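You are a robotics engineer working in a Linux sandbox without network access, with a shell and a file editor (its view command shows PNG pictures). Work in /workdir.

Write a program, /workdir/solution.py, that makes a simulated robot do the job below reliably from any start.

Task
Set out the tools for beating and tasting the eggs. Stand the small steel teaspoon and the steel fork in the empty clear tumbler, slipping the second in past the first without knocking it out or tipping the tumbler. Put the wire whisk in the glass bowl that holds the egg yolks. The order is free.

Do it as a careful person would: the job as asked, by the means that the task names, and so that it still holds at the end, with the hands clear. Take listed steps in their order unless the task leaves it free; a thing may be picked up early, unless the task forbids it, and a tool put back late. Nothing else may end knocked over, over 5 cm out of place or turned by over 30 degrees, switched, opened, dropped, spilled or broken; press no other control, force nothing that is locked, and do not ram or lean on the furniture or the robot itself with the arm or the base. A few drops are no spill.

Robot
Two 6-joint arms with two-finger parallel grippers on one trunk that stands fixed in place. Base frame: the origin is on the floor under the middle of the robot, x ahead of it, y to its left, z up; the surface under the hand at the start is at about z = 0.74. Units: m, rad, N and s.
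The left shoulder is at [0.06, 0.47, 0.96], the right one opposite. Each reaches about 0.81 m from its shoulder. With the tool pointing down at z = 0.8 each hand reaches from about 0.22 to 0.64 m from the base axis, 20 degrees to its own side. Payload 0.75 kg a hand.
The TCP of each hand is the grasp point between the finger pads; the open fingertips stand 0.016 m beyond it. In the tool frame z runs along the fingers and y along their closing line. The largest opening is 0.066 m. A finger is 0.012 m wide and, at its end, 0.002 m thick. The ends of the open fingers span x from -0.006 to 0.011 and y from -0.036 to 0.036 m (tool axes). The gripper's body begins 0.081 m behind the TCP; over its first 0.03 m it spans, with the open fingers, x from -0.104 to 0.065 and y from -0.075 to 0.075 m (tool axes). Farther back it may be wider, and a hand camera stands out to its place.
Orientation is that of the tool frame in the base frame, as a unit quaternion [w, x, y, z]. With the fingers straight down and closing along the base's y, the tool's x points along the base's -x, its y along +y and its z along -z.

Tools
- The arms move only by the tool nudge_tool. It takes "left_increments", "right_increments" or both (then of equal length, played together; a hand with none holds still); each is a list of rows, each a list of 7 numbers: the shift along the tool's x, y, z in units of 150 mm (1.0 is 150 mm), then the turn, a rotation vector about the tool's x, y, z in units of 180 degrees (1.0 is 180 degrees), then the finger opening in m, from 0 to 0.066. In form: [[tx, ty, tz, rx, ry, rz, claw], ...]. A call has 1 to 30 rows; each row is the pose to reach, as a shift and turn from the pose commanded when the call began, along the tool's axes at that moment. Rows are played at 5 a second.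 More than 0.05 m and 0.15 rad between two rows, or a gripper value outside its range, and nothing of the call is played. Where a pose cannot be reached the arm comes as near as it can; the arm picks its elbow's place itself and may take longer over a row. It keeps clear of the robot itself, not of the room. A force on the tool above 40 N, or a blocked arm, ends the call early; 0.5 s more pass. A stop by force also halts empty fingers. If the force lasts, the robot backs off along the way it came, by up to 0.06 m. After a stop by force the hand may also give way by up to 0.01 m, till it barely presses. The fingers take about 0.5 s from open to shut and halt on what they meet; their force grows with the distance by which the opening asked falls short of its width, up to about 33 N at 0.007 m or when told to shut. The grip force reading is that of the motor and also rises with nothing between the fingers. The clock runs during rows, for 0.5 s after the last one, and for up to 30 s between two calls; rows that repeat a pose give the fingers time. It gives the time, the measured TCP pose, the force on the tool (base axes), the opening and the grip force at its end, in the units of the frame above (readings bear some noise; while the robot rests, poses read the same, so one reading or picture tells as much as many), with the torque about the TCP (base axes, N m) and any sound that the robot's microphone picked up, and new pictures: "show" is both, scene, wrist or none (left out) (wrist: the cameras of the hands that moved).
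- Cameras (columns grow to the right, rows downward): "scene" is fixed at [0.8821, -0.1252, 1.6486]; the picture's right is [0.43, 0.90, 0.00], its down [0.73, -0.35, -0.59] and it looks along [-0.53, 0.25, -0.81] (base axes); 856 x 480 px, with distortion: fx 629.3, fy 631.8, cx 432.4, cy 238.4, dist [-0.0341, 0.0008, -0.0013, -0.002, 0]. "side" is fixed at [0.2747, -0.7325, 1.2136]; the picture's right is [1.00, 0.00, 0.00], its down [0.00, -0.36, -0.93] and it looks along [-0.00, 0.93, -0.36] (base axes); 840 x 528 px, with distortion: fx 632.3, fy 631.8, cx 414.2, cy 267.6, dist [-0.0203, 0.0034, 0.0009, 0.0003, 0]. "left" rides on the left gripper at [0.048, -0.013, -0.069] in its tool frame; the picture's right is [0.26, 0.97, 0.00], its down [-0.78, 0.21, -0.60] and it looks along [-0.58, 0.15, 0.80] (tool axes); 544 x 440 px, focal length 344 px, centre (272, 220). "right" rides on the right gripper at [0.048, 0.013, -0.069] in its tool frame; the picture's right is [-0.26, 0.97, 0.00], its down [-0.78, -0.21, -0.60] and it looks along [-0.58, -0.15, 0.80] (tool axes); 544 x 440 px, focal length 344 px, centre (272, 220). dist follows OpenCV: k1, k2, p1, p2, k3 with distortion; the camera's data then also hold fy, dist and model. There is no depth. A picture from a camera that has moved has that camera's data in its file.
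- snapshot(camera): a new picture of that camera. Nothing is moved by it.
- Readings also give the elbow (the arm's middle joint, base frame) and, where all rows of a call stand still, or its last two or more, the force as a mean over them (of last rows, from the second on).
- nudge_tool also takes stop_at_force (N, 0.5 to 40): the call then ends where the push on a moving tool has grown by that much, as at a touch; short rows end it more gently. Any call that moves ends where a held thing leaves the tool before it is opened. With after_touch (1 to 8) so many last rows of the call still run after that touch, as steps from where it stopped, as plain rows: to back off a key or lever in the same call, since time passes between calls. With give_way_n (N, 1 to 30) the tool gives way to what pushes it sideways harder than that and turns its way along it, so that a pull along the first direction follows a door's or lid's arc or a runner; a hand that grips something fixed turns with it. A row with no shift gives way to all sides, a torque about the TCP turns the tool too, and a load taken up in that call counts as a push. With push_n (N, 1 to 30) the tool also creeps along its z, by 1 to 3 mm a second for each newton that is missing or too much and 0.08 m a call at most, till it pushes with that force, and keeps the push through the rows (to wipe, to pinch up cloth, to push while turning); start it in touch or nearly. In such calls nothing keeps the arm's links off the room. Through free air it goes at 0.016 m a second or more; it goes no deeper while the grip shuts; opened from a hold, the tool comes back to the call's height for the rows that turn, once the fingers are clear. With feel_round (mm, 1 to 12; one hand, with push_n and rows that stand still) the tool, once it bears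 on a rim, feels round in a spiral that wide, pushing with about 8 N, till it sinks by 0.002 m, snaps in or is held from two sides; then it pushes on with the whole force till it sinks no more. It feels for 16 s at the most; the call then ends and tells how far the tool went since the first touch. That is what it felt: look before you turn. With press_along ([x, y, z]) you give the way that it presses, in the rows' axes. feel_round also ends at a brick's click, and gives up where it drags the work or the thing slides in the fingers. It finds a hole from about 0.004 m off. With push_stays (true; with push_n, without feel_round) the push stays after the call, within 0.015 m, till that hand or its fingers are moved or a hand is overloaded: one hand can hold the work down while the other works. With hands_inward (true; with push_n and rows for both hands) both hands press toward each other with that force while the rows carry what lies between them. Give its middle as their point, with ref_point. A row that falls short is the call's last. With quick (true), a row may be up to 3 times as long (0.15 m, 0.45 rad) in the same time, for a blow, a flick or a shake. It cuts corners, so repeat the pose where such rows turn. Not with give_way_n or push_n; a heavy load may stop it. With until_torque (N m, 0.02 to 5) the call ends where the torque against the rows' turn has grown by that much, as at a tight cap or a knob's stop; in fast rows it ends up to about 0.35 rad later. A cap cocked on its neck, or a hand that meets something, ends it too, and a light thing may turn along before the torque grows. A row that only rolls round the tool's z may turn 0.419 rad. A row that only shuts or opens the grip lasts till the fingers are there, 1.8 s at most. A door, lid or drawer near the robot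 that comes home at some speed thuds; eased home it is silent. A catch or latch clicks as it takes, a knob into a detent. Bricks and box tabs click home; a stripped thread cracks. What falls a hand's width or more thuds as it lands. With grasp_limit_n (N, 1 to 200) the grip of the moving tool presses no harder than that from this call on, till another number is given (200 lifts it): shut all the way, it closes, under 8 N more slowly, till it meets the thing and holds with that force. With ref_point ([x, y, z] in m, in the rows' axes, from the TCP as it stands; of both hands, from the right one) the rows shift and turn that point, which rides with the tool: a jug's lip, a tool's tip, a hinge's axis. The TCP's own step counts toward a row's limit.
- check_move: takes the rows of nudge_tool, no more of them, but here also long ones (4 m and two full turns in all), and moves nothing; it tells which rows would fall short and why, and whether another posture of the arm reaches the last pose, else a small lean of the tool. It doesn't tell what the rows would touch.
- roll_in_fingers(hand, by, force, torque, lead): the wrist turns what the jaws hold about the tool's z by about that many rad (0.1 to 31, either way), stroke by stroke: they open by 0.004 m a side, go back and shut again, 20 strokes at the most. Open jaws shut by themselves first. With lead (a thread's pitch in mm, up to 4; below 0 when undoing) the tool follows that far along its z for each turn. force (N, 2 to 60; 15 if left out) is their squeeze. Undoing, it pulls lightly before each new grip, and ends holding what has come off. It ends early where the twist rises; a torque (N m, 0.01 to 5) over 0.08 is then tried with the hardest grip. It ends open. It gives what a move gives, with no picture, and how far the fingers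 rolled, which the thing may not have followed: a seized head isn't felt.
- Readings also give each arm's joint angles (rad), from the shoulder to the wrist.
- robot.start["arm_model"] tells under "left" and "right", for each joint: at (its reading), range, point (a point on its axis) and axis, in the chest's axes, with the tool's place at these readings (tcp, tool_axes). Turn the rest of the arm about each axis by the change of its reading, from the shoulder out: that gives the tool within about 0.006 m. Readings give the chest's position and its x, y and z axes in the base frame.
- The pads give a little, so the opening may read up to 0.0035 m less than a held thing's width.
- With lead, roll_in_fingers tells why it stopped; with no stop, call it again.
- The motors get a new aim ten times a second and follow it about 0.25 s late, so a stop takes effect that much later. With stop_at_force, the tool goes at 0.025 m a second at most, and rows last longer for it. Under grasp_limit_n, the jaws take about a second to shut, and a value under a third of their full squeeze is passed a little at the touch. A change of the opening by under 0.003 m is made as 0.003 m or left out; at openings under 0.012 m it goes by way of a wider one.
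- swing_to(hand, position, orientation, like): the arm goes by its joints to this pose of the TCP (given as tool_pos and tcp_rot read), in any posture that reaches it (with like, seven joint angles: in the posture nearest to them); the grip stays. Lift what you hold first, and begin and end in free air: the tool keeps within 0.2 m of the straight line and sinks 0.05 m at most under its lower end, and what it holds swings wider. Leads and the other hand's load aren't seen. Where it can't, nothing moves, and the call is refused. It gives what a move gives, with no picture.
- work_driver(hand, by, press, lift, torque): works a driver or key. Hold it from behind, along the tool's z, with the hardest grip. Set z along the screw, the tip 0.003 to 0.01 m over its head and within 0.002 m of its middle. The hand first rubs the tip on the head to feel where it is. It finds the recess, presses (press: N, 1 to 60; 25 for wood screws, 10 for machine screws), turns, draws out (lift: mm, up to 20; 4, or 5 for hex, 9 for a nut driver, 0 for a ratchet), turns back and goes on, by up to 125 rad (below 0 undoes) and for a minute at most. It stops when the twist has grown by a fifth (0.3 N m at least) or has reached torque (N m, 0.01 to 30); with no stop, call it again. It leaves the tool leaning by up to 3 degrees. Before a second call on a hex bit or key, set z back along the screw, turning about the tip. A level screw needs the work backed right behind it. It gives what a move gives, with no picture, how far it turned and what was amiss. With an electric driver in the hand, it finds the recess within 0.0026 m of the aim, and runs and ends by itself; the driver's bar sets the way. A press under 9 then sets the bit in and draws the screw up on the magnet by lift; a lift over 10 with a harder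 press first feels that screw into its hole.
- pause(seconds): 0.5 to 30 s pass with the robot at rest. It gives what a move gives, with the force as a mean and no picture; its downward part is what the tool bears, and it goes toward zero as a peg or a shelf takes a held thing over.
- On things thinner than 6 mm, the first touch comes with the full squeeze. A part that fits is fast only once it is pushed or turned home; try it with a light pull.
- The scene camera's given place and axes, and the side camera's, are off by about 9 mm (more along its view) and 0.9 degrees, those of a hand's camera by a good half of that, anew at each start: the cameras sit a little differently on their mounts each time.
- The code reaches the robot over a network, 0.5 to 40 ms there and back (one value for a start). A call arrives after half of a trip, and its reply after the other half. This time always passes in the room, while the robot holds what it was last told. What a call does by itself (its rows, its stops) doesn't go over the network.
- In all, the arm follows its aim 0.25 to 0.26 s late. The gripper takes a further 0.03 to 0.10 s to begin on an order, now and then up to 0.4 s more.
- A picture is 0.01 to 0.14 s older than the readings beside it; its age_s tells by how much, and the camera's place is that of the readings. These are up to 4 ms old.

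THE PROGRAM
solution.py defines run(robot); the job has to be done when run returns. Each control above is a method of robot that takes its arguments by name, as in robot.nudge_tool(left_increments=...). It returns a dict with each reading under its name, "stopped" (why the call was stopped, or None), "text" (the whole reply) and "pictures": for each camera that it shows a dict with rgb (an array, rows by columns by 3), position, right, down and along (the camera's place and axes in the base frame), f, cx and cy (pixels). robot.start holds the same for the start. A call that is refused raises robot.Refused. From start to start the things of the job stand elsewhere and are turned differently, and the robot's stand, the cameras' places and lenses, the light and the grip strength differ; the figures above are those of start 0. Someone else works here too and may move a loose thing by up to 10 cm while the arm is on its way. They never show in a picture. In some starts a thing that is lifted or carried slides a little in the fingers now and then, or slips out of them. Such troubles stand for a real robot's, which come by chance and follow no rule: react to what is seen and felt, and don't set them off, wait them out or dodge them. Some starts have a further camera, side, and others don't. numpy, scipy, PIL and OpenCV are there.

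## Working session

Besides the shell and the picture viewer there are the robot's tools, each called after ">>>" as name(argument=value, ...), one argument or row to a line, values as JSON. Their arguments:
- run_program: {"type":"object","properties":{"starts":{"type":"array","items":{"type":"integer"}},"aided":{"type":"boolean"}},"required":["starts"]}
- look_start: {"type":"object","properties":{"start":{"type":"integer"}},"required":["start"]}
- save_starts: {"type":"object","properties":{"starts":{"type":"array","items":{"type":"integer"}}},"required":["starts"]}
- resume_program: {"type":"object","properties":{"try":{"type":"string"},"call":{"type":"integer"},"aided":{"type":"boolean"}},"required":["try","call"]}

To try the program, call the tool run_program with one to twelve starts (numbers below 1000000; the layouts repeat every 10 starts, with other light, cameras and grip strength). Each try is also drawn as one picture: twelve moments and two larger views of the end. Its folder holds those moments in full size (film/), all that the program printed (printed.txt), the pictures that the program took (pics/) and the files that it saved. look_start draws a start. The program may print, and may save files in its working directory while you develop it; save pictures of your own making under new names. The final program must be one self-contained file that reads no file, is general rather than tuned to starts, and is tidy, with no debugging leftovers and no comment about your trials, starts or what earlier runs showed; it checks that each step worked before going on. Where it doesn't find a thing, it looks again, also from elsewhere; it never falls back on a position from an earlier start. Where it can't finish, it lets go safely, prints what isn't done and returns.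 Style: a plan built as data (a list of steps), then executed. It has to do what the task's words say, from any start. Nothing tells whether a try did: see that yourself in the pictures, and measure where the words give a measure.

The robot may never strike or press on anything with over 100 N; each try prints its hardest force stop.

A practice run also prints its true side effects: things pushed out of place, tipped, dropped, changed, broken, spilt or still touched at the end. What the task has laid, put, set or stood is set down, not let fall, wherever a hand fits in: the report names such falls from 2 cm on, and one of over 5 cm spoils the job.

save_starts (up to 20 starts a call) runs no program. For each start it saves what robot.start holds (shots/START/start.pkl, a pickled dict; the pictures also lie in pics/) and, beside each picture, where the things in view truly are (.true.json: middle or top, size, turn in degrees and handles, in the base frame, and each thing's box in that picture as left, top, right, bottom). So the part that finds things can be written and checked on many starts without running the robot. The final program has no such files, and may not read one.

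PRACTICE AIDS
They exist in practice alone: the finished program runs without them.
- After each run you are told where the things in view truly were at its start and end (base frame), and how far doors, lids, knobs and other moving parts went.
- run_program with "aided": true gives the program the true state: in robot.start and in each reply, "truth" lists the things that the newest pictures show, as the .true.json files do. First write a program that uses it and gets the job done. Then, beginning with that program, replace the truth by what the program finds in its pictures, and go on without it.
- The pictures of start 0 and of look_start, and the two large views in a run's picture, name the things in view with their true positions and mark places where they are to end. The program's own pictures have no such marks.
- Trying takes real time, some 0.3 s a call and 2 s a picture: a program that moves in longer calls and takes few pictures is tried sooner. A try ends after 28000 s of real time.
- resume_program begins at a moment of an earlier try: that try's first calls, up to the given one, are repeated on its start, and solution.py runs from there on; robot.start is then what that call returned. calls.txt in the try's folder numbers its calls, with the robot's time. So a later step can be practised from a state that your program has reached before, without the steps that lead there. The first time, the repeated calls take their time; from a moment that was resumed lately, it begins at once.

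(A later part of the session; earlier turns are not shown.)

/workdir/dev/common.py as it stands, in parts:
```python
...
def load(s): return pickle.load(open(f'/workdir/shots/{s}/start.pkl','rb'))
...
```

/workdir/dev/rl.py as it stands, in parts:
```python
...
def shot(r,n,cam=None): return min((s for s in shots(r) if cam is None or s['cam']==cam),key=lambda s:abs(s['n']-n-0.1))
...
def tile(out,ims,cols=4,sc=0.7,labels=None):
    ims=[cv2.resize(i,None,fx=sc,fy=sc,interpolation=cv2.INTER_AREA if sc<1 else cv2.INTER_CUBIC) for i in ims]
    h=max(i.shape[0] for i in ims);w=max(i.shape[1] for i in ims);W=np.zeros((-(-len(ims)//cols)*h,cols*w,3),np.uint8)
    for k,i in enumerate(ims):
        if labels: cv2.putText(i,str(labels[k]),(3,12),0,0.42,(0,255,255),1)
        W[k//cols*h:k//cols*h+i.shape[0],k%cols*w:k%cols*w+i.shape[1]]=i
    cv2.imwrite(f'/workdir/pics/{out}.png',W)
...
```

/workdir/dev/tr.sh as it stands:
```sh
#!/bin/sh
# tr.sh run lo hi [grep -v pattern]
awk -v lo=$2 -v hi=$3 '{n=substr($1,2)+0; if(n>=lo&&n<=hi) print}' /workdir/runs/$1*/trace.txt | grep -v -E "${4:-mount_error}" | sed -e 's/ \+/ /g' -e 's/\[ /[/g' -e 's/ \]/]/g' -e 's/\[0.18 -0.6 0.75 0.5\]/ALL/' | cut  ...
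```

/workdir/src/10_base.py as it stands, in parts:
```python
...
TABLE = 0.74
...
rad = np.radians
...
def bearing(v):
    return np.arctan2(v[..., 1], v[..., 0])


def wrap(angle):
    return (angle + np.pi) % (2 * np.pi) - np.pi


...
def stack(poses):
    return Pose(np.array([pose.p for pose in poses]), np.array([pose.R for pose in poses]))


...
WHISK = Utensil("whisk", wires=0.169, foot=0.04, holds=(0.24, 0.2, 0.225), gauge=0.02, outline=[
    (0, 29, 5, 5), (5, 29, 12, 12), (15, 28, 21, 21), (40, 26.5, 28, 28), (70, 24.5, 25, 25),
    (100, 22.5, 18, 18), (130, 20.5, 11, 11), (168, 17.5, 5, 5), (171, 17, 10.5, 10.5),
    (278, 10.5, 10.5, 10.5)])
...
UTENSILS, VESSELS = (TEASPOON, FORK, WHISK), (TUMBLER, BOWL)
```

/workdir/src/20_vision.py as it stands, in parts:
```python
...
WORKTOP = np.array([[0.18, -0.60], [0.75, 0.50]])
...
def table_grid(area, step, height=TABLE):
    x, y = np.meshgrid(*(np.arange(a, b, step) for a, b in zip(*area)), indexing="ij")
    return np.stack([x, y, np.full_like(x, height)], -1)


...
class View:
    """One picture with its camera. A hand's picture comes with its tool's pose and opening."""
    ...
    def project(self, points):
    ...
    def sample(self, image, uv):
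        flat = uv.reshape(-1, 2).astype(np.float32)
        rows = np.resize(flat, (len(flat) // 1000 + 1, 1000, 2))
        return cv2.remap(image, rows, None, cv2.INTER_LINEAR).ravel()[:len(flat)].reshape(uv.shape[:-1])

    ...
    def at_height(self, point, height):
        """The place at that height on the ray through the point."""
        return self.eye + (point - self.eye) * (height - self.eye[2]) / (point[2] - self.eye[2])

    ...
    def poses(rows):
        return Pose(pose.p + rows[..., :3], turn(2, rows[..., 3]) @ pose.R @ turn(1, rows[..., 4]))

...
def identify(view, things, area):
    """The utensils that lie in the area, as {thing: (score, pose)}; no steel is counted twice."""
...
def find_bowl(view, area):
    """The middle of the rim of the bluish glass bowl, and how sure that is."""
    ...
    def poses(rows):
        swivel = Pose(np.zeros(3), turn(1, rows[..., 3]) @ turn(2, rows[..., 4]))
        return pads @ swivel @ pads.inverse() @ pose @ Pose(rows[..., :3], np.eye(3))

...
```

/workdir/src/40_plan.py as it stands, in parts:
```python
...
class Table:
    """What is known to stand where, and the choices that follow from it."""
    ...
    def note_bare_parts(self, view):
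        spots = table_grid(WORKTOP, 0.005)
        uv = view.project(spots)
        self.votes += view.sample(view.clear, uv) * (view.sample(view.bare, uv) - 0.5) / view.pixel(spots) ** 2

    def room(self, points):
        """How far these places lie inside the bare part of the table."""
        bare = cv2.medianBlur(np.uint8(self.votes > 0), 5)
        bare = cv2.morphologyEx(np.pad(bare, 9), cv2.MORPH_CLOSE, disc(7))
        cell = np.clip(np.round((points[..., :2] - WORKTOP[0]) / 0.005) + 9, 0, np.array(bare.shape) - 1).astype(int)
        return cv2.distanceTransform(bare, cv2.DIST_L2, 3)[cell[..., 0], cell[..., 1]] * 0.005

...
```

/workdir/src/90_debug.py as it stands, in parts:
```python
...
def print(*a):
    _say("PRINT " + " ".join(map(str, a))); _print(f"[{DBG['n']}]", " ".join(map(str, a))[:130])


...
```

```bash
cd /workdir; sh dev/tr.sh 018_start9 0 100 'mount_error|steer|travel|look_at|fix_aim|survey' | cut -c1-175 | head -80
```

```text
[0 0s] TRUE teaspoon [0.277, 0.008, 0.747] yaw 160.0 tilt 0
[0 0s] TRUE fork [0.441, -0.133, 0.751] yaw -88.0 tilt 0
[0 0s] TRUE whisk [0.306, -0.319, 0.767] yaw -84.0 tilt 0
[0 0s] TRUE glass bowl [0.583, 0.271, 0.783] yaw 0.0 tilt 0
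[0 0s] TRUE tumbler [0.42, 0.05, 0.786] yaw 0.0 tilt 0
[0 0s] attempt(teaspoon, tumbler)
[3 2s] find_vessel(tumbler, ALL) -> ([0.439 0.043 0.805], 1.000) [0.5s]
[3 2s] find_vessel(bowl of yolks, ALL) -> ([0.61 0.253 0.821], 0.854) [0.1s]
[6 10s] find_vessel(tumbler, ALL) -> ([0.435 0.039 0.813], 0.896) [0.2s]
[6 10s] find_vessel(bowl of yolks, ALL) -> ([0.598 0.221 0.807], 0.613) [0.1s]
[6 10s] identify((teaspoon, fork, whisk), ALL) -> {teaspoon:(0.699, <[0.295 -0.011 0.747] yaw157 sl0>), fork:(0.620, <[0.444 -0.153 0.734] yaw-92 sl0>)} [2.4s]
[9 19s] find_vessel(bowl of yolks, ALL) -> ([0.602 0.242 0.819], 0.675) [0.1s]
[9 19s] identify((teaspoon, fork, whisk), ALL) -> {} [2.3s]
[11 26s] identify((teaspoon, fork, whisk), ALL) -> {fork:(0.971, <[0.434 -0.134 0.74] yaw-88 sl0>), whisk:(0.793, <[0.297 -0.338 0.735] yaw-83 sl0>)} [2.3s]
[13 31s] identify((teaspoon, fork, whisk), ALL) -> {fork:(0.697, <[0.43 -0.126 0.74] yaw-87 sl0>), whisk:(0.847, <[0.306 -0.319 0.736] yaw-81 sl0>)} [2.4s]
[15 35s] identify((teaspoon, fork, whisk), ALL) -> {fork:(0.922, <[0.437 -0.128 0.744] yaw-87 sl0>), whisk:(0.796, <[0.303 -0.33 0.736] yaw-83 sl0>)} [2.3s]
[17 41s] identify((teaspoon, fork, whisk), ALL) -> {teaspoon:(0.790, <[0.273 -0.017 0.737] yaw165 sl0>), fork:(0.927, <[0.441 -0.136 0.747] yaw-88 sl0>), whisk:(0.794, <[0.303
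[20 50s] identify((teaspoon, fork, whisk), ALL) -> {teaspoon:(0.859, <[0.293 -0.027 0.736] yaw156 sl0>), fork:(0.866, <[0.445 -0.158 0.732] yaw-90 sl0>), whisk:(0.876, <[0.308
[22 56s] identify((teaspoon, fork, whisk), ALL) -> {teaspoon:(0.741, <[0.303 -0.023 0.743] yaw157 sl0>), fork:(0.928, <[0.452 -0.149 0.737] yaw-92 sl0>)} [2.6s]
[24 62s] identify((teaspoon, fork, whisk), ALL) -> {teaspoon:(0.875, <[0.298 -0.022 0.735] yaw160 sl0>), fork:(0.727, <[0.45 -0.157 0.741] yaw-89 sl0>)} [2.3s]
[26 68s] identify((teaspoon, fork, whisk), ALL) -> {teaspoon:(0.814, <[0.305 -0.023 0.736] yaw156 sl0>), fork:(0.859, <[0.455 -0.154 0.734] yaw-92 sl0>)} [2.5s]
[29 77s] identify((teaspoon, fork, whisk), ALL) -> {whisk:(0.860, <[0.446 -0.163 0.745] yaw91 sl0>)} [2.5s]
[31 82s] identify((teaspoon, fork, whisk), ALL) -> {teaspoon:(0.865, <[0.285 -0.041 0.74] yaw164 sl0>), fork:(0.711, <[0.463 -0.181 0.738] yaw-87 sl0>)} [2.0s]
[33 89s] identify((teaspoon, fork, whisk), ALL) -> {teaspoon:(0.810, <[0.258 0.017 0.744] yaw161 sl0>), fork:(0.904, <[0.413 -0.115 0.737] yaw-88 sl0>)} [1.9s]
[35 93s] identify((teaspoon, fork, whisk), ALL) -> {teaspoon:(0.771, <[0.271 0.018 0.73] yaw161 sl0>), fork:(0.794, <[0.41 -0.113 0.737] yaw-90 sl0>)} [1.8s]
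[35 93s] direct(teaspoon, tumbler, <[0.271 0.018 0.74] yaw161 sl0>) -> (0.541, G(right teaspoon s=0.113 a=2 r=0 k=0)) [0.2s]
[35 93s] sight(G(right teaspoon s=0.113 a=2 r=0 k=0), tumbler)
[35 93s] best_entry -> (0.928, E(az-160))
[40 109s] find_vessel(tumbler, [0.376 -0.039 0.496 0.081]) -> ([0.42 0.061 0.833], 1.000) [0.0s]
[40 109s] pick(G(right teaspoon s=0.113 a=2 r=0 k=0))
[42 114s] identify((teaspoon, fork, whisk), [0.101 -0.152 0.441 0.188]) -> {teaspoon:(0.819, <[0.292 -0.001 0.74] yaw158 sl0>)} [2.0s]
[43 117s] TRUE teaspoon [0.301, -0.056, 0.748] yaw 165.0 tilt 20
[44 118s] refit(teaspoon, <[0.292 -0.001 0.74] yaw158 sl0>) -> (0.054, <[0.287 0. 0.74] yaw160 sl-1>) [0.0s]
[44 118s] PRINT teaspoon: the teaspoon is no longer there
[44 118s] attempt(teaspoon, tumbler)
[45 118s] find_vessel(tumbler, ALL) -> ([0.44 0.042 0.808], 1.000) [0.4s]
[47 122s] find_vessel(tumbler, ALL) -> ([0.411 0.171 0.834], 0.583) [0.1s]
[47 122s] identify((teaspoon, fork, whisk), ALL) -> {teaspoon:(0.797, <[0.309 -0.068 0.737] yaw160 sl0>), fork:(0.632, <[0.439 -0.155 0.736] yaw-91 sl0>)} [1.7s]
[49 128s] find_vessel(tumbler, ALL) -> ([0.433 0.022 0.841], 0.771) [0.1s]
[49 128s] identify((teaspoon, fork, whisk), ALL) -> {teaspoon:(0.778, <[0.328 -0.083 0.742] yaw159 sl0>), fork:(0.790, <[0.461 -0.175 0.746] yaw-90 sl0>)} [1.8s]
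[51 132s] find_vessel(tumbler, ALL) -> ([0.62 -0.07 0.834], 0.542) [0.1s]
[51 132s] identify((teaspoon, fork, whisk), ALL) -> {teaspoon:(0.844, <[0.32 -0.078 0.748] yaw160 sl0>), fork:(0.752, <[0.47 -0.181 0.739] yaw-89 sl0>), whisk:(0.731, <[0.313 
[53 138s] find_vessel(tumbler, ALL) -> ([0.436 0.039 0.811], 1.000) [0.2s]
[53 138s] identify((teaspoon, fork, whisk), ALL) -> {teaspoon:(0.853, <[0.315 -0.07 0.74] yaw160 sl0>), fork:(0.706, <[0.445 -0.153 0.733] yaw-92 sl0>)} [2.0s]
[53 138s] direct(teaspoon, tumbler, <[0.32 -0.078 0.74] yaw160 sl0>) -> (0.811, G(right teaspoon s=0.113 a=2 r=0 k=10)) [0.2s]
[53 138s] sight(G(right teaspoon s=0.113 a=2 r=0 k=10), tumbler)
[53 138s] best_entry -> (0.917, E(az180))
[56 146s] find_vessel(tumbler, [0.376 -0.042 0.496 0.078]) -> ([0.423 0.06 0.836], 0.833) [0.0s]
[56 146s] pick(G(right teaspoon s=0.113 a=2 r=0 k=10))
[58 150s] identify((teaspoon, fork, whisk), [0.15 -0.248 0.49 0.092]) -> {teaspoon:(0.741, <[0.316 -0.063 0.741] yaw160 sl0>)} [2.1s]
[60 155s] refit(teaspoon, <[0.316 -0.063 0.741] yaw160 sl0>) -> (0.835, <[0.314 -0.061 0.741] yaw161 sl3>) [0.1s]
[62 157s] refit(teaspoon, <[0.314 -0.061 0.741] yaw161 sl3>) -> (0.890, <[0.303 -0.057 0.732] yaw160 sl1>) [0.0s]
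[72 165s] right.touch_down p=[0.342 -0.073 0.753] lag=[-1. -3. 4.] w=0.0333 F=[0.4, -0.6, 6.1] (0.756)
[73 166s] refit(teaspoon, <[0.303 -0.057 0.732] yaw160 sl1>) -> (0.877, <[0.303 -0.056 0.73] yaw160 sl-0>) [0.0s]
[73 166s] held_at(G(right teaspoon s=0.113 a=2 r=0 k=10), <[0.303 -0.056 0.73] yaw160) -> G(right teaspoon s=0.112 a=4 r=0 k=0) [0.0s]
[74 167s] TRUE teaspoon [0.302, -0.066, 0.752] yaw -178.0 tilt 88
[74 167s] right.set_fingers p=[0.343 -0.073 0.753] lag=[-1. -4. 4.] w=0.0013 F=[-6.7, -7.7, 3.8] (0.000)
[74 167s] PRINT teaspoon: the teaspoon is not in the right hand
[74 167s] attempt(teaspoon, tumbler)
[75 168s] TRUE teaspoon [0.301, -0.077, 0.747] yaw -173.0 tilt 18
[75 168s] right.set_fingers p=[0.342 -0.07 0.753] lag=[-1. -1. 4.] w=0.0326 F=[1.6, 2.8, 3.4] (0.033)
[77 170s] find_vessel(tumbler, ALL) -> ([0.439 0.043 0.806], 1.000) [0.5s]
[79 174s] find_vessel(tumbler, ALL) -> ([0.435 0.038 0.813], 0.979) [0.2s]
[79 174s] identify((teaspoon, fork, whisk), ALL) -> {teaspoon:(0.800, <[0.311 -0.089 0.739] yaw-179 sl0>), fork:(0.655, <[0.444 -0.157 0.741] yaw-92 sl0>)} [2.4s]
[81 180s] identify((teaspoon, fork, whisk), ALL) -> {teaspoon:(0.862, <[0.314 -0.085 0.739] yaw-179 sl0>), fork:(0.764, <[0.448 -0.146 0.739] yaw-93 sl0>)} [2.3s]
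[81 180s] direct(teaspoon, tumbler, <[0.314 -0.085 0.74] yaw-179 sl0>) -> (0.568, G(right teaspoon s=0.113 a=2 r=0 k=10)) [0.2s]
[81 180s] sight(G(right teaspoon s=0.113 a=2 r=0 k=10), tumbler)
[81 180s] best_entry -> (0.928, E(az-160))
[84 188s] find_vessel(tumbler, [0.376 -0.04 0.496 0.08]) -> ([0.421 0.062 0.834], 1.000) [0.0s]
[84 188s] pick(G(right teaspoon s=0.113 a=2 r=0 k=10))
[86 193s] identify((teaspoon, fork, whisk), [0.144 -0.255 0.484 0.085]) -> {teaspoon:(0.806, <[0.312 -0.082 0.744] yaw-178 sl0>)} [2.3s]
[88 197s] refit(teaspoon, <[0.312 -0.082 0.744] yaw-178 sl0>) -> (0.850, <[0.305 -0.08 0.732] yaw-178 sl2>) [0.1s]
[90 200s] refit(teaspoon, <[0.305 -0.08 0.732] yaw-178 sl2>) -> (0.868, <[0.3 -0.079 0.729] yaw-177 sl3>) [0.1s]
[96 205s] right.touch_down p=[0.343 -0.077 0.754] lag=[0. -2. 4.] w=0.033 F=[-0.6, -1.3, 3.9] (0.756)
[97 205s] refit(teaspoon, <[0.3 -0.079 0.729] yaw-177 sl3>) -> (0.889, <[0.297 -0.08 0.73] yaw-177 sl2>) [0.1s]
[97 205s] held_at(G(right teaspoon s=0.113 a=2 r=0 k=10), <[0.297 -0.08 0.73] yaw-17) -> G(right teaspoon s=0.114 a=3 r=0 k=0) [0.0s]
[98 207s] TRUE teaspoon [0.304, -0.085, 0.753] yaw -155.0 tilt 87
[98 207s] right.set_fingers p=[0.342 -0.078 0.754] lag=[-0. -2. 4.] w=0.0013 F=[1.7, 2.3, 3.4] (0.000)
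[98 207s] PRINT teaspoon: the teaspoon is not in the right hand
[98 207s] attempt(fork, tumbler)
```

```bash
cd /workdir; cat > dev/w5.py <<'E'
import pickle,glob,os,collections
for d in sorted(glob.glob('/workdir/runs/01[5-8]*')):
    try: C=pickle.load(open(d+'/data.pkl','rb'))['calls']
    except Exception: continue
    o=[]
    for a in('left','right'):
        prev=None
        for c in C:
            w=c.get(a+'_grip_width')
            if w is not None and w<0.003:
                k=(w,)
                if k!=prev: o.append((c['n'],w,c.get(a+'_grip_force')))
                prev=k
    print(os.path.basename(d),o[:14])
E
python3 dev/w5.py; grep -h -E "set_fingers.*\(0.000\)" runs/01[78]*/trace.txt | sed -e 's/.*w=//' -e 's/ F.*//' | sort | uniq -c | tr '\n' ';'; sh dev/tr.sh 018_start4 54 330 'mount_error|steer|travel|look_at|fix_aim|survey|identify|find_vessel|refit|attempt|best_entry|direct|whisk|fork' | cut -c1-150 | head -70
```

```text
017_start2 []
017_start3 []
017_start5 [(139, 0.0003, 0.0)]
018_start4 [(274, 0.0, 25.2)]
018_start6 []
018_start7 []
018_start8 []
018_start9 [(74, 0.0013, 33.0)]
      1 0.0;      2 0.0013;      2 0.0046;      1 0.005;      1 0.0053;      1 0.0064;      1 0.0066;      1 0.0072;      1 0.0073;      1 0.0074;      3 0.0075;      2 0.0077;      1 0.0095;      3 0.0096;      2 0.0097;      2 0.0099;      2 0.0101;      1 0.0158;      1 0.017;      1 0.0173;      1 0.0177;      1 0.0178;      1 0.0179;      2 0.019;      1 0.0191;      3 0.0192;      2 0.0195;      1 0.0196;      1 0.0198;      1 0.02;[54 144s] PRINT teaspoon: the teaspoon does not lie as expected
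[77 182s] right.touch_down p=[0.318 -0.134 0.759] lag=[-4. -4. 4.] w=0.0343 F=[-4.9, -5.6, 6.1] (0.757)
[79 184s] right.set_fingers p=[0.318 -0.134 0.759] lag=[-3. -4. 4.] w=0.0066 F=[-2.8, -2.9, 2.3] (0.000)
[80 185s] set_down(<[0.355 -0.15 0.74] yaw15 sl0>)
[91 194s] right.touch_down p=[0.345 -0.154 0.758] lag=[-0. -1. 4.] w=0.0066 F=[1.1, 1.2, 1.8] (0.757)
[92 196s] right.set_fingers p=[0.345 -0.154 0.758] lag=[-1. -1. 4.] w=0.0334 F=[4.9, 6.3, 1.0] (0.034)
[112 226s] right.touch_down p=[0.289 -0.168 0.758] lag=[-4. -4. 4.] w=0.0334 F=[-5.5, -5.6, 0.4] (0.756)
[114 228s] right.set_fingers p=[0.289 -0.168 0.758] lag=[-4. -4. 4.] w=0.0097 F=[-2.7, -2.2, 0.8] (0.000)
[115 230s] bring(tumbler)
[120 241s] rim_past_fingers((V, V), [0.422 0.019 0.832]) -> ([0.418 0.022 0.831], 0.944) [0.1s]
[121 242s] lower(tumbler)
[125 246s] rim_past_fingers((V, V), [0.418 0.022 0.831]) -> ([0.421 0.023 0.83], 0.946) [0.1s]
[129 250s] release(tumbler)
[130 251s] right.set_fingers p=[0.449 0.025 0.904] lag=[0. -2. 3.] w=0.0338 F=[-0.9, -2.5, 4.2] (0.034)
[132 255s] right.set_fingers p=[0.393 0.015 0.934] lag=[-0. -2. -15.] w=0.0658 F=[6.7, 17.5, -6.3] (0.066)
[148 277s] right.touch_down p=[0.274 -0.297 0.759] lag=[-5. -3. 4.] w=0.0449 F=[-5.0, -3.2, -1.9] (0.757)
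[150 279s] right.set_fingers p=[0.274 -0.297 0.759] lag=[-5. -3. 4.] w=0.0191 F=[-4.5, -2.8, 0.9] (0.000)
[151 281s] set_down(<[0.33 -0.2 0.74] yaw-75 sl0>)
[161 291s] right.touch_down p=[0.314 -0.146 0.759] lag=[-1. -2. 4.] w=0.0191 F=[-2.3, -1.8, 0.7] (0.757)
[162 293s] right.set_fingers p=[0.314 -0.147 0.759] lag=[-1. -3. 4.] w=0.0451 F=[2.6, 2.8, 0.0] (0.045)
[167 303s] shows_yolks([0.58 0.273 0.826]) -> True [0.0s]
[184 320s] left.touch_down p=[0.314 -0.122 0.759] lag=[-1. 2. 4.] w=0.0451 F=[-3.5, 8.3, 7.1] (0.757)
[186 322s] left.set_fingers p=[0.312 -0.123 0.758] lag=[-3. 1. 3.] w=0.0192 F=[-8.8, 17.5, 5.8] (0.000)
[187 324s] bring(bowl of yolks)
[192 331s] lower(bowl of yolks)
[201 340s] release(bowl of yolks)
[202 342s] left.set_fingers p=[0.43 0.273 0.859] lag=[-1. 1. 8.] w=0.0451 F=[-6.4, 3.5, -1.1] (0.045)
[204 346s] left.set_fingers p=[0.434 0.272 0.982] lag=[-1. 0. -9.] w=0.066 F=[-3.0, 0.9, -7.4] (0.066)
[221 380s] shows_yolks([0.581 0.274 0.819]) -> True [0.0s]
[232 393s] left.touch_down p=[0.335 0.208 0.759] lag=[-5. 3. 4.] w=0.0451 F=[-9.2, 7.4, 3.4] (0.756)
[234 396s] left.set_fingers p=[0.336 0.208 0.759] lag=[-4. 4. 4.] w=0.0177 F=[-3.1, 2.9, 1.7] (0.000)
[235 397s] bring(bowl of yolks)
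[240 404s] lower(bowl of yolks)
[249 413s] release(bowl of yolks)
[250 415s] left.set_fingers p=[0.428 0.274 0.855] lag=[-1. 1. 8.] w=0.0453 F=[9.7, -3.8, 1.9] (0.045)
[252 419s] left.set_fingers p=[0.442 0.274 0.972] lag=[-2. 0. -12.] w=0.066 F=[1.3, -1.3, -6.4] (0.066)
[253 420s] stopover(teaspoon, tumbler, ((0.386, G(left teaspoon s=0.068 a=12 r=22 k=0)), () -> (0.586, G(left teaspoon s=0.068 a=12 r=22 k=0), <[0.33 
[253 420s] pick(G(left teaspoon s=0.068 a=12 r=22 k=0))
[272 446s] left.touch_down p=[0.316 0.064 0.763] lag=[-2. 2. 4.] w=0.0329 F=[0.3, 0.0, 3.3] (0.762)
[273 446s] held_at(G(left teaspoon s=0.068 a=12 r=22 k=0), <[0.322 0.06 0.75] yaw-133 s) -> G(left teaspoon s=0.065 a=12 r=22 k=0) [0.0s]
[274 448s] left.set_fingers p=[0.316 0.064 0.763] lag=[-2. 3. 4.] w=0.0 F=[0.5, 1.2, 2.2] (0.000)
[274 448s] PRINT teaspoon: the teaspoon is not in the left hand
[275 449s] left.set_fingers p=[0.316 0.064 0.763] lag=[-2. 2. 4.] w=0.0325 F=[1.7, -1.8, 2.8] (0.033)
[281 459s] stopover(teaspoon, tumbler, ((-0.093, G(left teaspoon s=0.068 a=0 r=22 k=0)), () -> (0.085, G(left teaspoon s=0.068 a=12 r=22 k=0), <[0.33 
[281 459s] PRINT teaspoon: no hand gets at the teaspoon
[284 467s] stopover(teaspoon, tumbler, ((-0.201, G(left teaspoon s=0.068 a=0 r=22 k=-12)),) -> (-0.001, G(left teaspoon s=0.068 a=0 r=22 k=-12), <[0.3
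[284 467s] PRINT teaspoon: no hand gets at the teaspoon
[289 478s] stopover(teaspoon, tumbler, ((0.124, G(left teaspoon s=0.068 a=12 r=22 k=0)), () -> (0.324, G(left teaspoon s=0.068 a=12 r=22 k=0), <[0.305
[289 478s] pick(G(left teaspoon s=0.068 a=12 r=22 k=0))
[304 497s] left.touch_down p=[0.315 0.049 0.764] lag=[-4. 3. 4.] w=0.0329 F=[-1.9, 2.7, 6.8] (0.762)
[305 498s] held_at(G(left teaspoon s=0.068 a=12 r=22 k=0), <[0.32 0.051 0.744] yaw-134 s) -> G(left teaspoon s=0.060 a=13 r=22 k=0) [0.0s]
[306 500s] TRUE teaspoon [0.321, 0.043, 0.747] yaw -137.0 tilt 21
[306 500s] left.set_fingers p=[0.316 0.049 0.764] lag=[-3. 3. 4.] w=0.0046 F=[0.4, 1.7, 4.1] (0.000)
[307 501s] TRUE teaspoon [0.318, 0.049, 0.797] yaw -137.0 tilt 19
[307 501s] set_down(<[0.305 0.075 0.74] yaw-135 sl0>)
[308 502s] TRUE teaspoon [0.302, 0.071, 0.813] yaw -137.0 tilt 20
[309 504s] TRUE teaspoon [0.302, 0.07, 0.763] yaw -137.0 tilt 21
[310 505s] TRUE teaspoon [0.301, 0.07, 0.759] yaw -137.0 tilt 21
[312 506s] TRUE teaspoon [0.3, 0.071, 0.754] yaw -137.0 tilt 21
[313 507s] TRUE teaspoon [0.3, 0.072, 0.751] yaw -137.0 tilt 21
[315 508s] TRUE teaspoon [0.3, 0.071, 0.747] yaw -138.0 tilt 21
[316 509s] TRUE teaspoon [0.301, 0.071, 0.747] yaw -138.0 tilt 18
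[318 510s] left.touch_down p=[0.296 0.075 0.763] lag=[-1. 1. 4.] w=0.0045 F=[-1.1, -0.8, 1.8] (0.762)
[319 512s] left.set_fingers p=[0.296 0.075 0.764] lag=[-1. 1. 5.] w=0.033 F=[1.5, -4.7, 1.0] (0.033)
[320 514s] sight(G(left teaspoon s=0.113 a=32 r=0 k=0), tumbler)
[324 523s] pick(G(left teaspoon s=0.113 a=32 r=0 k=0))
[327 532s] PRINT teaspoon: the teaspoon does not lie as expected
```

```bash
cd /workdir; sh dev/tr.sh 018_start7 112 152 'mount_error|travel|look_at|fix_aim|survey|find_vessel|attempt|best_entry' | cut -c1-170 | head -50; python3 - <<'E'
import pickle,glob
C=pickle.load(open('/workdir/runs/018_start7/data.pkl','rb'))['calls']
for c in C:
    if 128<=c['n']<=147: print(c['n'],c['left_tool_pos'],c['left_ft_force'])
E
```

```text
[119 206s] right.touch_down p=[0.318 -0.221 0.76] lag=[0. -2. 4.] w=0.0449 F=[4.6, 3.0, -0.3] (0.757)
[120 207s] refit(whisk, <[0.367 -0.227 0.73] yaw-7 sl0>) -> (0.947, <[0.376 -0.228 0.738] yaw-7 sl-0>) [0.1s]
[120 207s] held_at(G(right whisk s=0.200 a=-25 r=0 k=0), <[0.376 -0.228 0.738] yaw-7 sl) -> G(right whisk s=0.209 a=-24 r=0 k=0) [0.0s]
[121 208s] right.set_fingers p=[0.317 -0.221 0.76] lag=[-1. -2. 4.] w=0.019 F=[6.0, 3.5, 1.6] (0.000)
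[122 210s] TRUE whisk [0.355, -0.226, 0.824] yaw 0.0 tilt 1
[122 210s] set_down(<[0.43 -0.075 0.74] yaw-90 sl0>)
[123 214s] TRUE whisk [0.428, -0.059, 0.829] yaw -84.0 tilt 5
[124 215s] TRUE whisk [0.428, -0.058, 0.778] yaw -83.0 tilt 5
[124 215s] right.steer p=[0.428 -0.018 0.771] lag=[-4. -4. 1.] w=0.019 F=[-3.6, -2.6, 3.6] err [-2. -1.201 -3.45] 0.7deg
[125 216s] TRUE whisk [0.427, -0.058, 0.775] yaw -83.0 tilt 4
[126 216s] TRUE whisk [0.427, -0.058, 0.772] yaw -83.0 tilt 4
[128 218s] TRUE whisk [0.427, -0.058, 0.768] yaw -83.0 tilt 4
[132 221s] TRUE whisk [0.429, -0.056, 0.767] yaw -83.0 tilt 5
[132 221s] right.touch_down p=[0.429 -0.016 0.761] lag=[-3. -2. 4.] w=0.019 F=[-10.4, -8.3, 6.5] (0.757)
[133 222s] TRUE whisk [0.431, -0.056, 0.767] yaw -83.0 tilt 0
[133 222s] right.set_fingers p=[0.433 -0.017 0.762] lag=[1. -3. 5.] w=0.0449 F=[-2.0, -4.2, 6.5] (0.045)
[134 224s] sight(G(left whisk s=0.240 a=12 r=0 k=0), bowl of yolks)
[137 233s] left.steer p=[0.434 0.259 0.998] lag=[2. 2. 4.] w=0.0659 F=[7.2, -1.9, 4.7] err [1.005 -1.379 -1.383] 1.0deg
[138 234s] shows_yolks([0.577 0.258 0.829]) -> True [0.0s]
[139 234s] pick(G(left whisk s=0.240 a=12 r=0 k=0))
[141 238s] identify((whisk), [0.26 -0.245 0.6 0.095]) -> {whisk:(0.947, <[0.426 -0.066 0.748] yaw-83 sl0>)} [0.7s]
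[142 241s] left.steer p=[0.41 0.059 0.815] lag=[1. 1. 7.] w=0.0659 F=[3.1, -1.5, 5.4] err [-0.948 -2.09 0.836] 0.6deg
[143 241s] refit(whisk, <[0.426 -0.066 0.748] yaw-83 sl0>) -> (0.861, <[0.432 -0.064 0.74] yaw-82 sl-2>) [0.1s]
[144 243s] TRUE teaspoon [0.315, 0.049, 0.809] yaw 164.0 tilt 60
[144 243s] TRUE fork [0.279, 0.055, 0.84] yaw -43.0 tilt 67
[144 243s] TRUE tumbler [0.299, 0.044, 0.787] yaw -36.0 tilt 3
[144 243s] left.steer p=[0.42 0.031 0.786] lag=[3. -1. 18.] w=0.0449 F=[-8.7, 12.5, 12.2] err [2.624 -2.016 11.637] 1.9deg
[145 244s] refit(whisk, <[0.432 -0.064 0.74] yaw-82 sl-2>) -> (0.861, <[0.433 -0.068 0.736] yaw-82 sl-1>) [0.1s]
[147 245s] PRINT whisk: the left hand did not meet the table where it should
[148 247s] TRUE teaspoon [0.312, 0.053, 0.81] yaw 168.0 tilt 65
[148 247s] TRUE fork [0.266, 0.056, 0.834] yaw -33.0 tilt 63
[148 247s] TRUE tumbler [0.297, 0.044, 0.786] yaw -36.0 tilt 0
[151 252s] identify((whisk), ALL) -> {} [0.8s]
128 [0.3013, 0.5205, 1.0859] [0.9, 0.1, -0.4]
129 [0.3013, 0.5205, 1.086] [1.1, -0.3, 0.8]
130 [0.3013, 0.5205, 1.086] [1.9, 0.0, 0.4]
131 [0.3013, 0.5204, 1.086] [0.6, 0.6, -0.6]
132 [0.3013, 0.5205, 1.086] [1.2, 0.1, -0.4]
133 [0.3013, 0.5204, 1.086] [1.3, 0.4, 0.5]
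134 [0.3013, 0.5204, 1.086] [1.7, 0.4, 0.8]
135 [0.3012, 0.5204, 1.0861] [0.2, 0.3, 1.3]
136 [0.4349, 0.2638, 1.045] [-16.8, 8.8, -7.9]
137 [0.4345, 0.2594, 0.9979] [7.2, -1.9, 4.7]
138 [0.4342, 0.2595, 0.996] [3.2, -0.9, 2.5]Traceback (most recent call last):
  File "<stdin>", line 4, in <module>
KeyError: 'left_tool_pos'
```

```bash
cd /workdir; sh dev/tr.sh 018_start7 60 112 'mount_error|travel|fix_aim|survey|steer|refit|touch' | grep -v "TRUE whisk" | tail -32 | cut -c1-170; cat > dev/x1.py <<'E'
from rl import *
for n in (138,141,143):
    s=shot('018_start7',n,'left');print(n,s['n'],s['rims'],{k:(p.round(3),round(np.degrees(bearing(R[:,0]))),round(np.degrees(np.arcsin(R[2,0])))) for k,(p,R) in s['poses'].items()})
    print({k:(t['centre'],t['yaw'],t.get('tilt')) for k,t in s['truth'].items()})
E
cd dev; python3 x1.py
```

```text
[84 160s] right.set_fingers p=[0.297 -0.128 0.758] lag=[-3. -4. 4.] w=0.0099 F=[-7.1, -10.4, 3.0] (0.000)
[85 162s] TRUE fork [0.356, -0.141, 0.804] yaw -12.0 tilt 2
[85 162s] bring(tumbler)
[86 167s] TRUE fork [0.287, 0.06, 0.997] yaw -57.0 tilt 70
[88 169s] TRUE fork [0.285, 0.061, 0.947] yaw -59.0 tilt 71
[89 170s] rim_past_fingers((V, V), [0.3 0.04 0.836]) -> ([0.285 0.043 0.836], 0.906) [0.1s]
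[89 170s] held_at(G(right fork s=0.164 a=2 r=0 k=0), <[0.288 0.069 0.95] yaw-81 sl-75>) -> G(right fork s=0.163 a=4 r=0 k=0) [0.0s]
[90 171s] TRUE fork [0.274, 0.059, 0.935] yaw -62.0 tilt 69
[90 171s] lower(tumbler)
[92 173s] TRUE fork [0.271, 0.061, 0.929] yaw -58.0 tilt 70
[93 174s] TRUE fork [0.269, 0.062, 0.915] yaw -57.0 tilt 70
[94 175s] rim_past_fingers((V, V), [0.285 0.043 0.836]) -> ([0.292 0.041 0.836], 0.543) [0.1s]
[95 176s] TRUE fork [0.268, 0.06, 0.884] yaw -58.0 tilt 69
[96 177s] TRUE teaspoon [0.309, 0.049, 0.808] yaw -168.0 tilt 56
[96 177s] TRUE fork [0.269, 0.06, 0.868] yaw -59.0 tilt 69
[97 178s] TRUE teaspoon [0.308, 0.061, 0.81] yaw -167.0 tilt 59
[97 178s] TRUE fork [0.27, 0.06, 0.854] yaw -58.0 tilt 69
[98 179s] TRUE teaspoon [0.308, 0.065, 0.812] yaw -171.0 tilt 71
[98 179s] TRUE fork [0.269, 0.06, 0.841] yaw -55.0 tilt 70
[98 179s] release(tumbler)
[99 181s] TRUE fork [0.282, 0.071, 0.83] yaw -60.0 tilt 58
[99 181s] right.set_fingers p=[0.273 0.07 0.91] lag=[0. -1. 4.] w=0.034 F=[0.7, 1.1, 4.5] (0.034)
[101 184s] right.set_fingers p=[0.282 0.018 0.946] lag=[-0. 2. -13.] w=0.0659 F=[7.5, 10.1, -5.5] (0.066)
[102 185s] find_vessel(tumbler, [0.245 0.003 0.325 0.083]) -> ([0.301 0.04 0.834], 0.979) [0.0s]
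[102 185s] find_leaning(fork, tumbler, [0.301 0.04 0.834], -1.396) -> (0.747, <[0.29 0.062 0.836] yaw-75 sl-48>) [0.5s]
[102 185s] find_leaning(teaspoon, tumbler, [0.301 0.04 0.834], 3.018) -> (0.588, <[0.306 0.012 0.82] yaw150 sl-75>) [0.4s]
[102 185s] attempt(whisk, bowl of yolks)
[102 185s] direct(whisk, bowl of yolks, <[0.352 -0.216 0.74] yaw-7 sl0>) -> (-2.429, G(left whisk s=0.240 a=22 r=0 k=0)) [0.1s]
[102 185s] stopover(whisk, bowl of yolks, ((0.940, G(right whisk s=0.200 a=0 r=0 k=0)), (0) -> (0.997, G(right whisk s=0.200 a=-25 r=0 k=0), <[0.43 -0.075 0.74] yaw-90 sl
[102 185s] direct(whisk, bowl of yolks, <[0.43 -0.075 0.74] yaw-90 sl0>) -> (0.997, G(left whisk s=0.240 a=12 r=0 k=0)) [0.1s]
[102 185s] pick(G(right whisk s=0.200 a=-25 r=0 k=0))
[104 192s] identify((whisk), [0.182 -0.386 0.522 -0.046]) -> {whisk:(0.783, <[0.355 -0.234 0.735] yaw-6 sl0>)} [0.8s]
138 138 {'bowl of yolks': array([0.577, 0.261, 0.825]), 'tumbler': array([0.285, 0.043, 0.836])} {'teaspoon': (array([0.29 , 0.015, 0.822]), 150, -75), 'fork': (array([0.273, 0.064, 0.838]), -75, -48), 'whisk': (array([ 0.43 , -0.075,  0.74 ]), -90, 0)}
{'teaspoon': ([0.308, 0.065, 0.812], -171.0, 71), 'fork': ([0.282, 0.071, 0.83], -60.0, 58), 'whisk': ([0.431, -0.056, 0.767], -83.0, 0), 'glass bowl': ([0.583, 0.271, 0.783], 0.0, 0), 'tumbler': ([0.297, 0.044, 0.786], -36.0, 0)}
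141 141 {'bowl of yolks': array([0.577, 0.258, 0.829]), 'tumbler': array([0.285, 0.043, 0.836])} {'teaspoon': (array([0.29 , 0.015, 0.822]), 150, -75), 'fork': (array([0.273, 0.064, 0.838]), -75, -48), 'whisk': (array([ 0.43 , -0.075,  0.74 ]), -90, 0)}
{'teaspoon': ([0.308, 0.065, 0.812], -171.0, 71), 'fork': ([0.282, 0.071, 0.83], -60.0, 58), 'whisk': ([0.431, -0.056, 0.767], -83.0, 0), 'glass bowl': ([0.583, 0.271, 0.783], 0.0, 0), 'tumbler': ([0.297, 0.044, 0.786], -36.0, 0)}
143 143 {'bowl of yolks': array([0.577, 0.258, 0.829]), 'tumbler': array([0.285, 0.043, 0.836])} {'teaspoon': (array([0.29 , 0.015, 0.822]), 150, -75), 'fork': (array([0.273, 0.064, 0.838]), -75, -48), 'whisk': (array([ 0.426, -0.066,  0.74 ]), -83, 0)}
{'teaspoon': ([0.308, 0.065, 0.812], -171.0, 71), 'fork': ([0.282, 0.071, 0.83], -60.0, 58), 'whisk': ([0.431, -0.056, 0.767], -83.0, 0), 'glass bowl': ([0.583, 0.271, 0.783], 0.0, 0), 'tumbler': ([0.297, 0.044, 0.786], -36.0, 0)}
```

```bash
cd /workdir/dev; export OMP_NUM_THREADS=1; cat > s2.py <<'E'
from rl import *
import json
def neck_match(view,poses): return 0*poses.p[...,0]+NECK
import rl
_sm=rl.steel_match
def sm(view,thing,poses,*a,**k):
    r=_sm(view,thing,poses,*a,**k)
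    return (r-0.3*rl.neck_match(view,poses))/0.75 if thing is WHISK else r
rl.steel_match=sm
ims=[]
for k in map(int,sys.argv[2:]):
    st=pickle.load(open(f'/workdir/shots/{k}/start.pkl','rb'))
    T=json.load(open(glob.glob(f'/workdir/shots/{k}/pics/*scene.true.json')[0]))
    T=T['things'] if isinstance(T,dict) else T
    T={t['name']:t for t in T}
    v=View(st['pictures']['scene'])
    f=identify(v,UTENSILS,WORKTOP);o=f'{k}: '
    for th in UTENSILS:
        t=T.get(th.name)
        if th in f and t:
            s,p=f[th];q=v.at_height(p.p,TABLE);o+=f"{th.name} {s:.2f} {((q[:2]-t['centre'][:2])*1000).round()} {np.degrees(wrap(bearing(p.R[:,0])-rad(t['yaw']))):.0f} | "
        else: o+=f'{th.name} --{th in f} {t is not None} | '
    r,s=find_bowl(v,WORKTOP);o+=f"bowl {s:.2f} {((v.at_height(r,TABLE+.085)[:2]-T['glass bowl']['centre'][:2])*1000).round()}"
    print(o,flush=True)
    tb=Table([]);tb.note_bare_parts(v);g=table_grid(WORKTOP,0.002);uv=v.project(g)
    rgb=st['pictures']['scene']['rgb'];im=np.stack([v.sample(np.float32(rgb[...,c]),uv) for c in(2,1,0)],-1).astype(np.uint8)
    rm=tb.room(g);im[(rm>0.001)&(rm<0.008)]=(0,0,255);ims.append(np.ascontiguousarray(im[::-1,::-1]))
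tile(sys.argv[1],ims,cols=3,sc=0.75,labels=sys.argv[2:])
E
rm -f ../pics/m1.png ../pics/m2.png; (python3 s2.py m1 0 1 2 3 4 5 6 7 8 9 > /tmp/a.txt &  python3 s2.py m2 10 11 12 13 14 15 16 17 18 19 > /tmp/b.txt; wait); cat /tmp/a.txt /tmp/b.txt | cut -d'|' -f3-
```

```text
 whisk 0.92 [-17.  21.] -0 | bowl 0.90 [-11.  21.]
 whisk 0.69 [-9. 15.] 173 | bowl 0.95 [-5. -5.]
 whisk 0.77 [26.  3.] 2 | bowl 0.89 [ 20. -19.]
 whisk 0.84 [17. 15.] -1 | bowl 0.98 [9. 6.]
 whisk 0.81 [-11.  17.] 2 | bowl 0.82 [-17.  22.]
 whisk 0.88 [  8. -14.] 1 | bowl 0.91 [ -4. -20.]
 whisk 0.93 [20. -9.] -0 | bowl 0.90 [ 24. -17.]
 whisk 0.87 [25. -2.] 2 | bowl 0.85 [16. -0.]
 whisk 0.69 [  1. -82.] 1 | bowl 0.88 [  6. -20.]
 whisk 0.64 [27. 46.] 2 | bowl 0.86 [ 29. -20.]
 whisk 0.65 [-56. -33.] 14 | bowl 0.98 [ 3. -5.]
 whisk 0.68 [ -5. -10.] 179 | bowl 0.87 [ -4. -11.]
 whisk 0.62 [-5. -2.] 180 | bowl 0.88 [-6. -3.]
 whisk 0.88 [-5. -7.] 0 | bowl 0.95 [-6. -9.]
 whisk 0.66 [13. -5.] -1 | bowl 0.82 [-21.  12.]
 whisk 0.78 [26.  1.] 0 | bowl 0.98 [15.  2.]
 whisk 0.75 [-50.  -8.] -1 | bowl 0.78 [  5. -12.]
 whisk 0.77 [19.  6.] 3 | bowl 0.93 [8. 1.]
 whisk 0.74 [ 3. 24.] 1 | bowl 0.85 [-7. 21.]
 whisk 0.81 [13.  0.] 1 | bowl 0.81 [13. -9.]
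```

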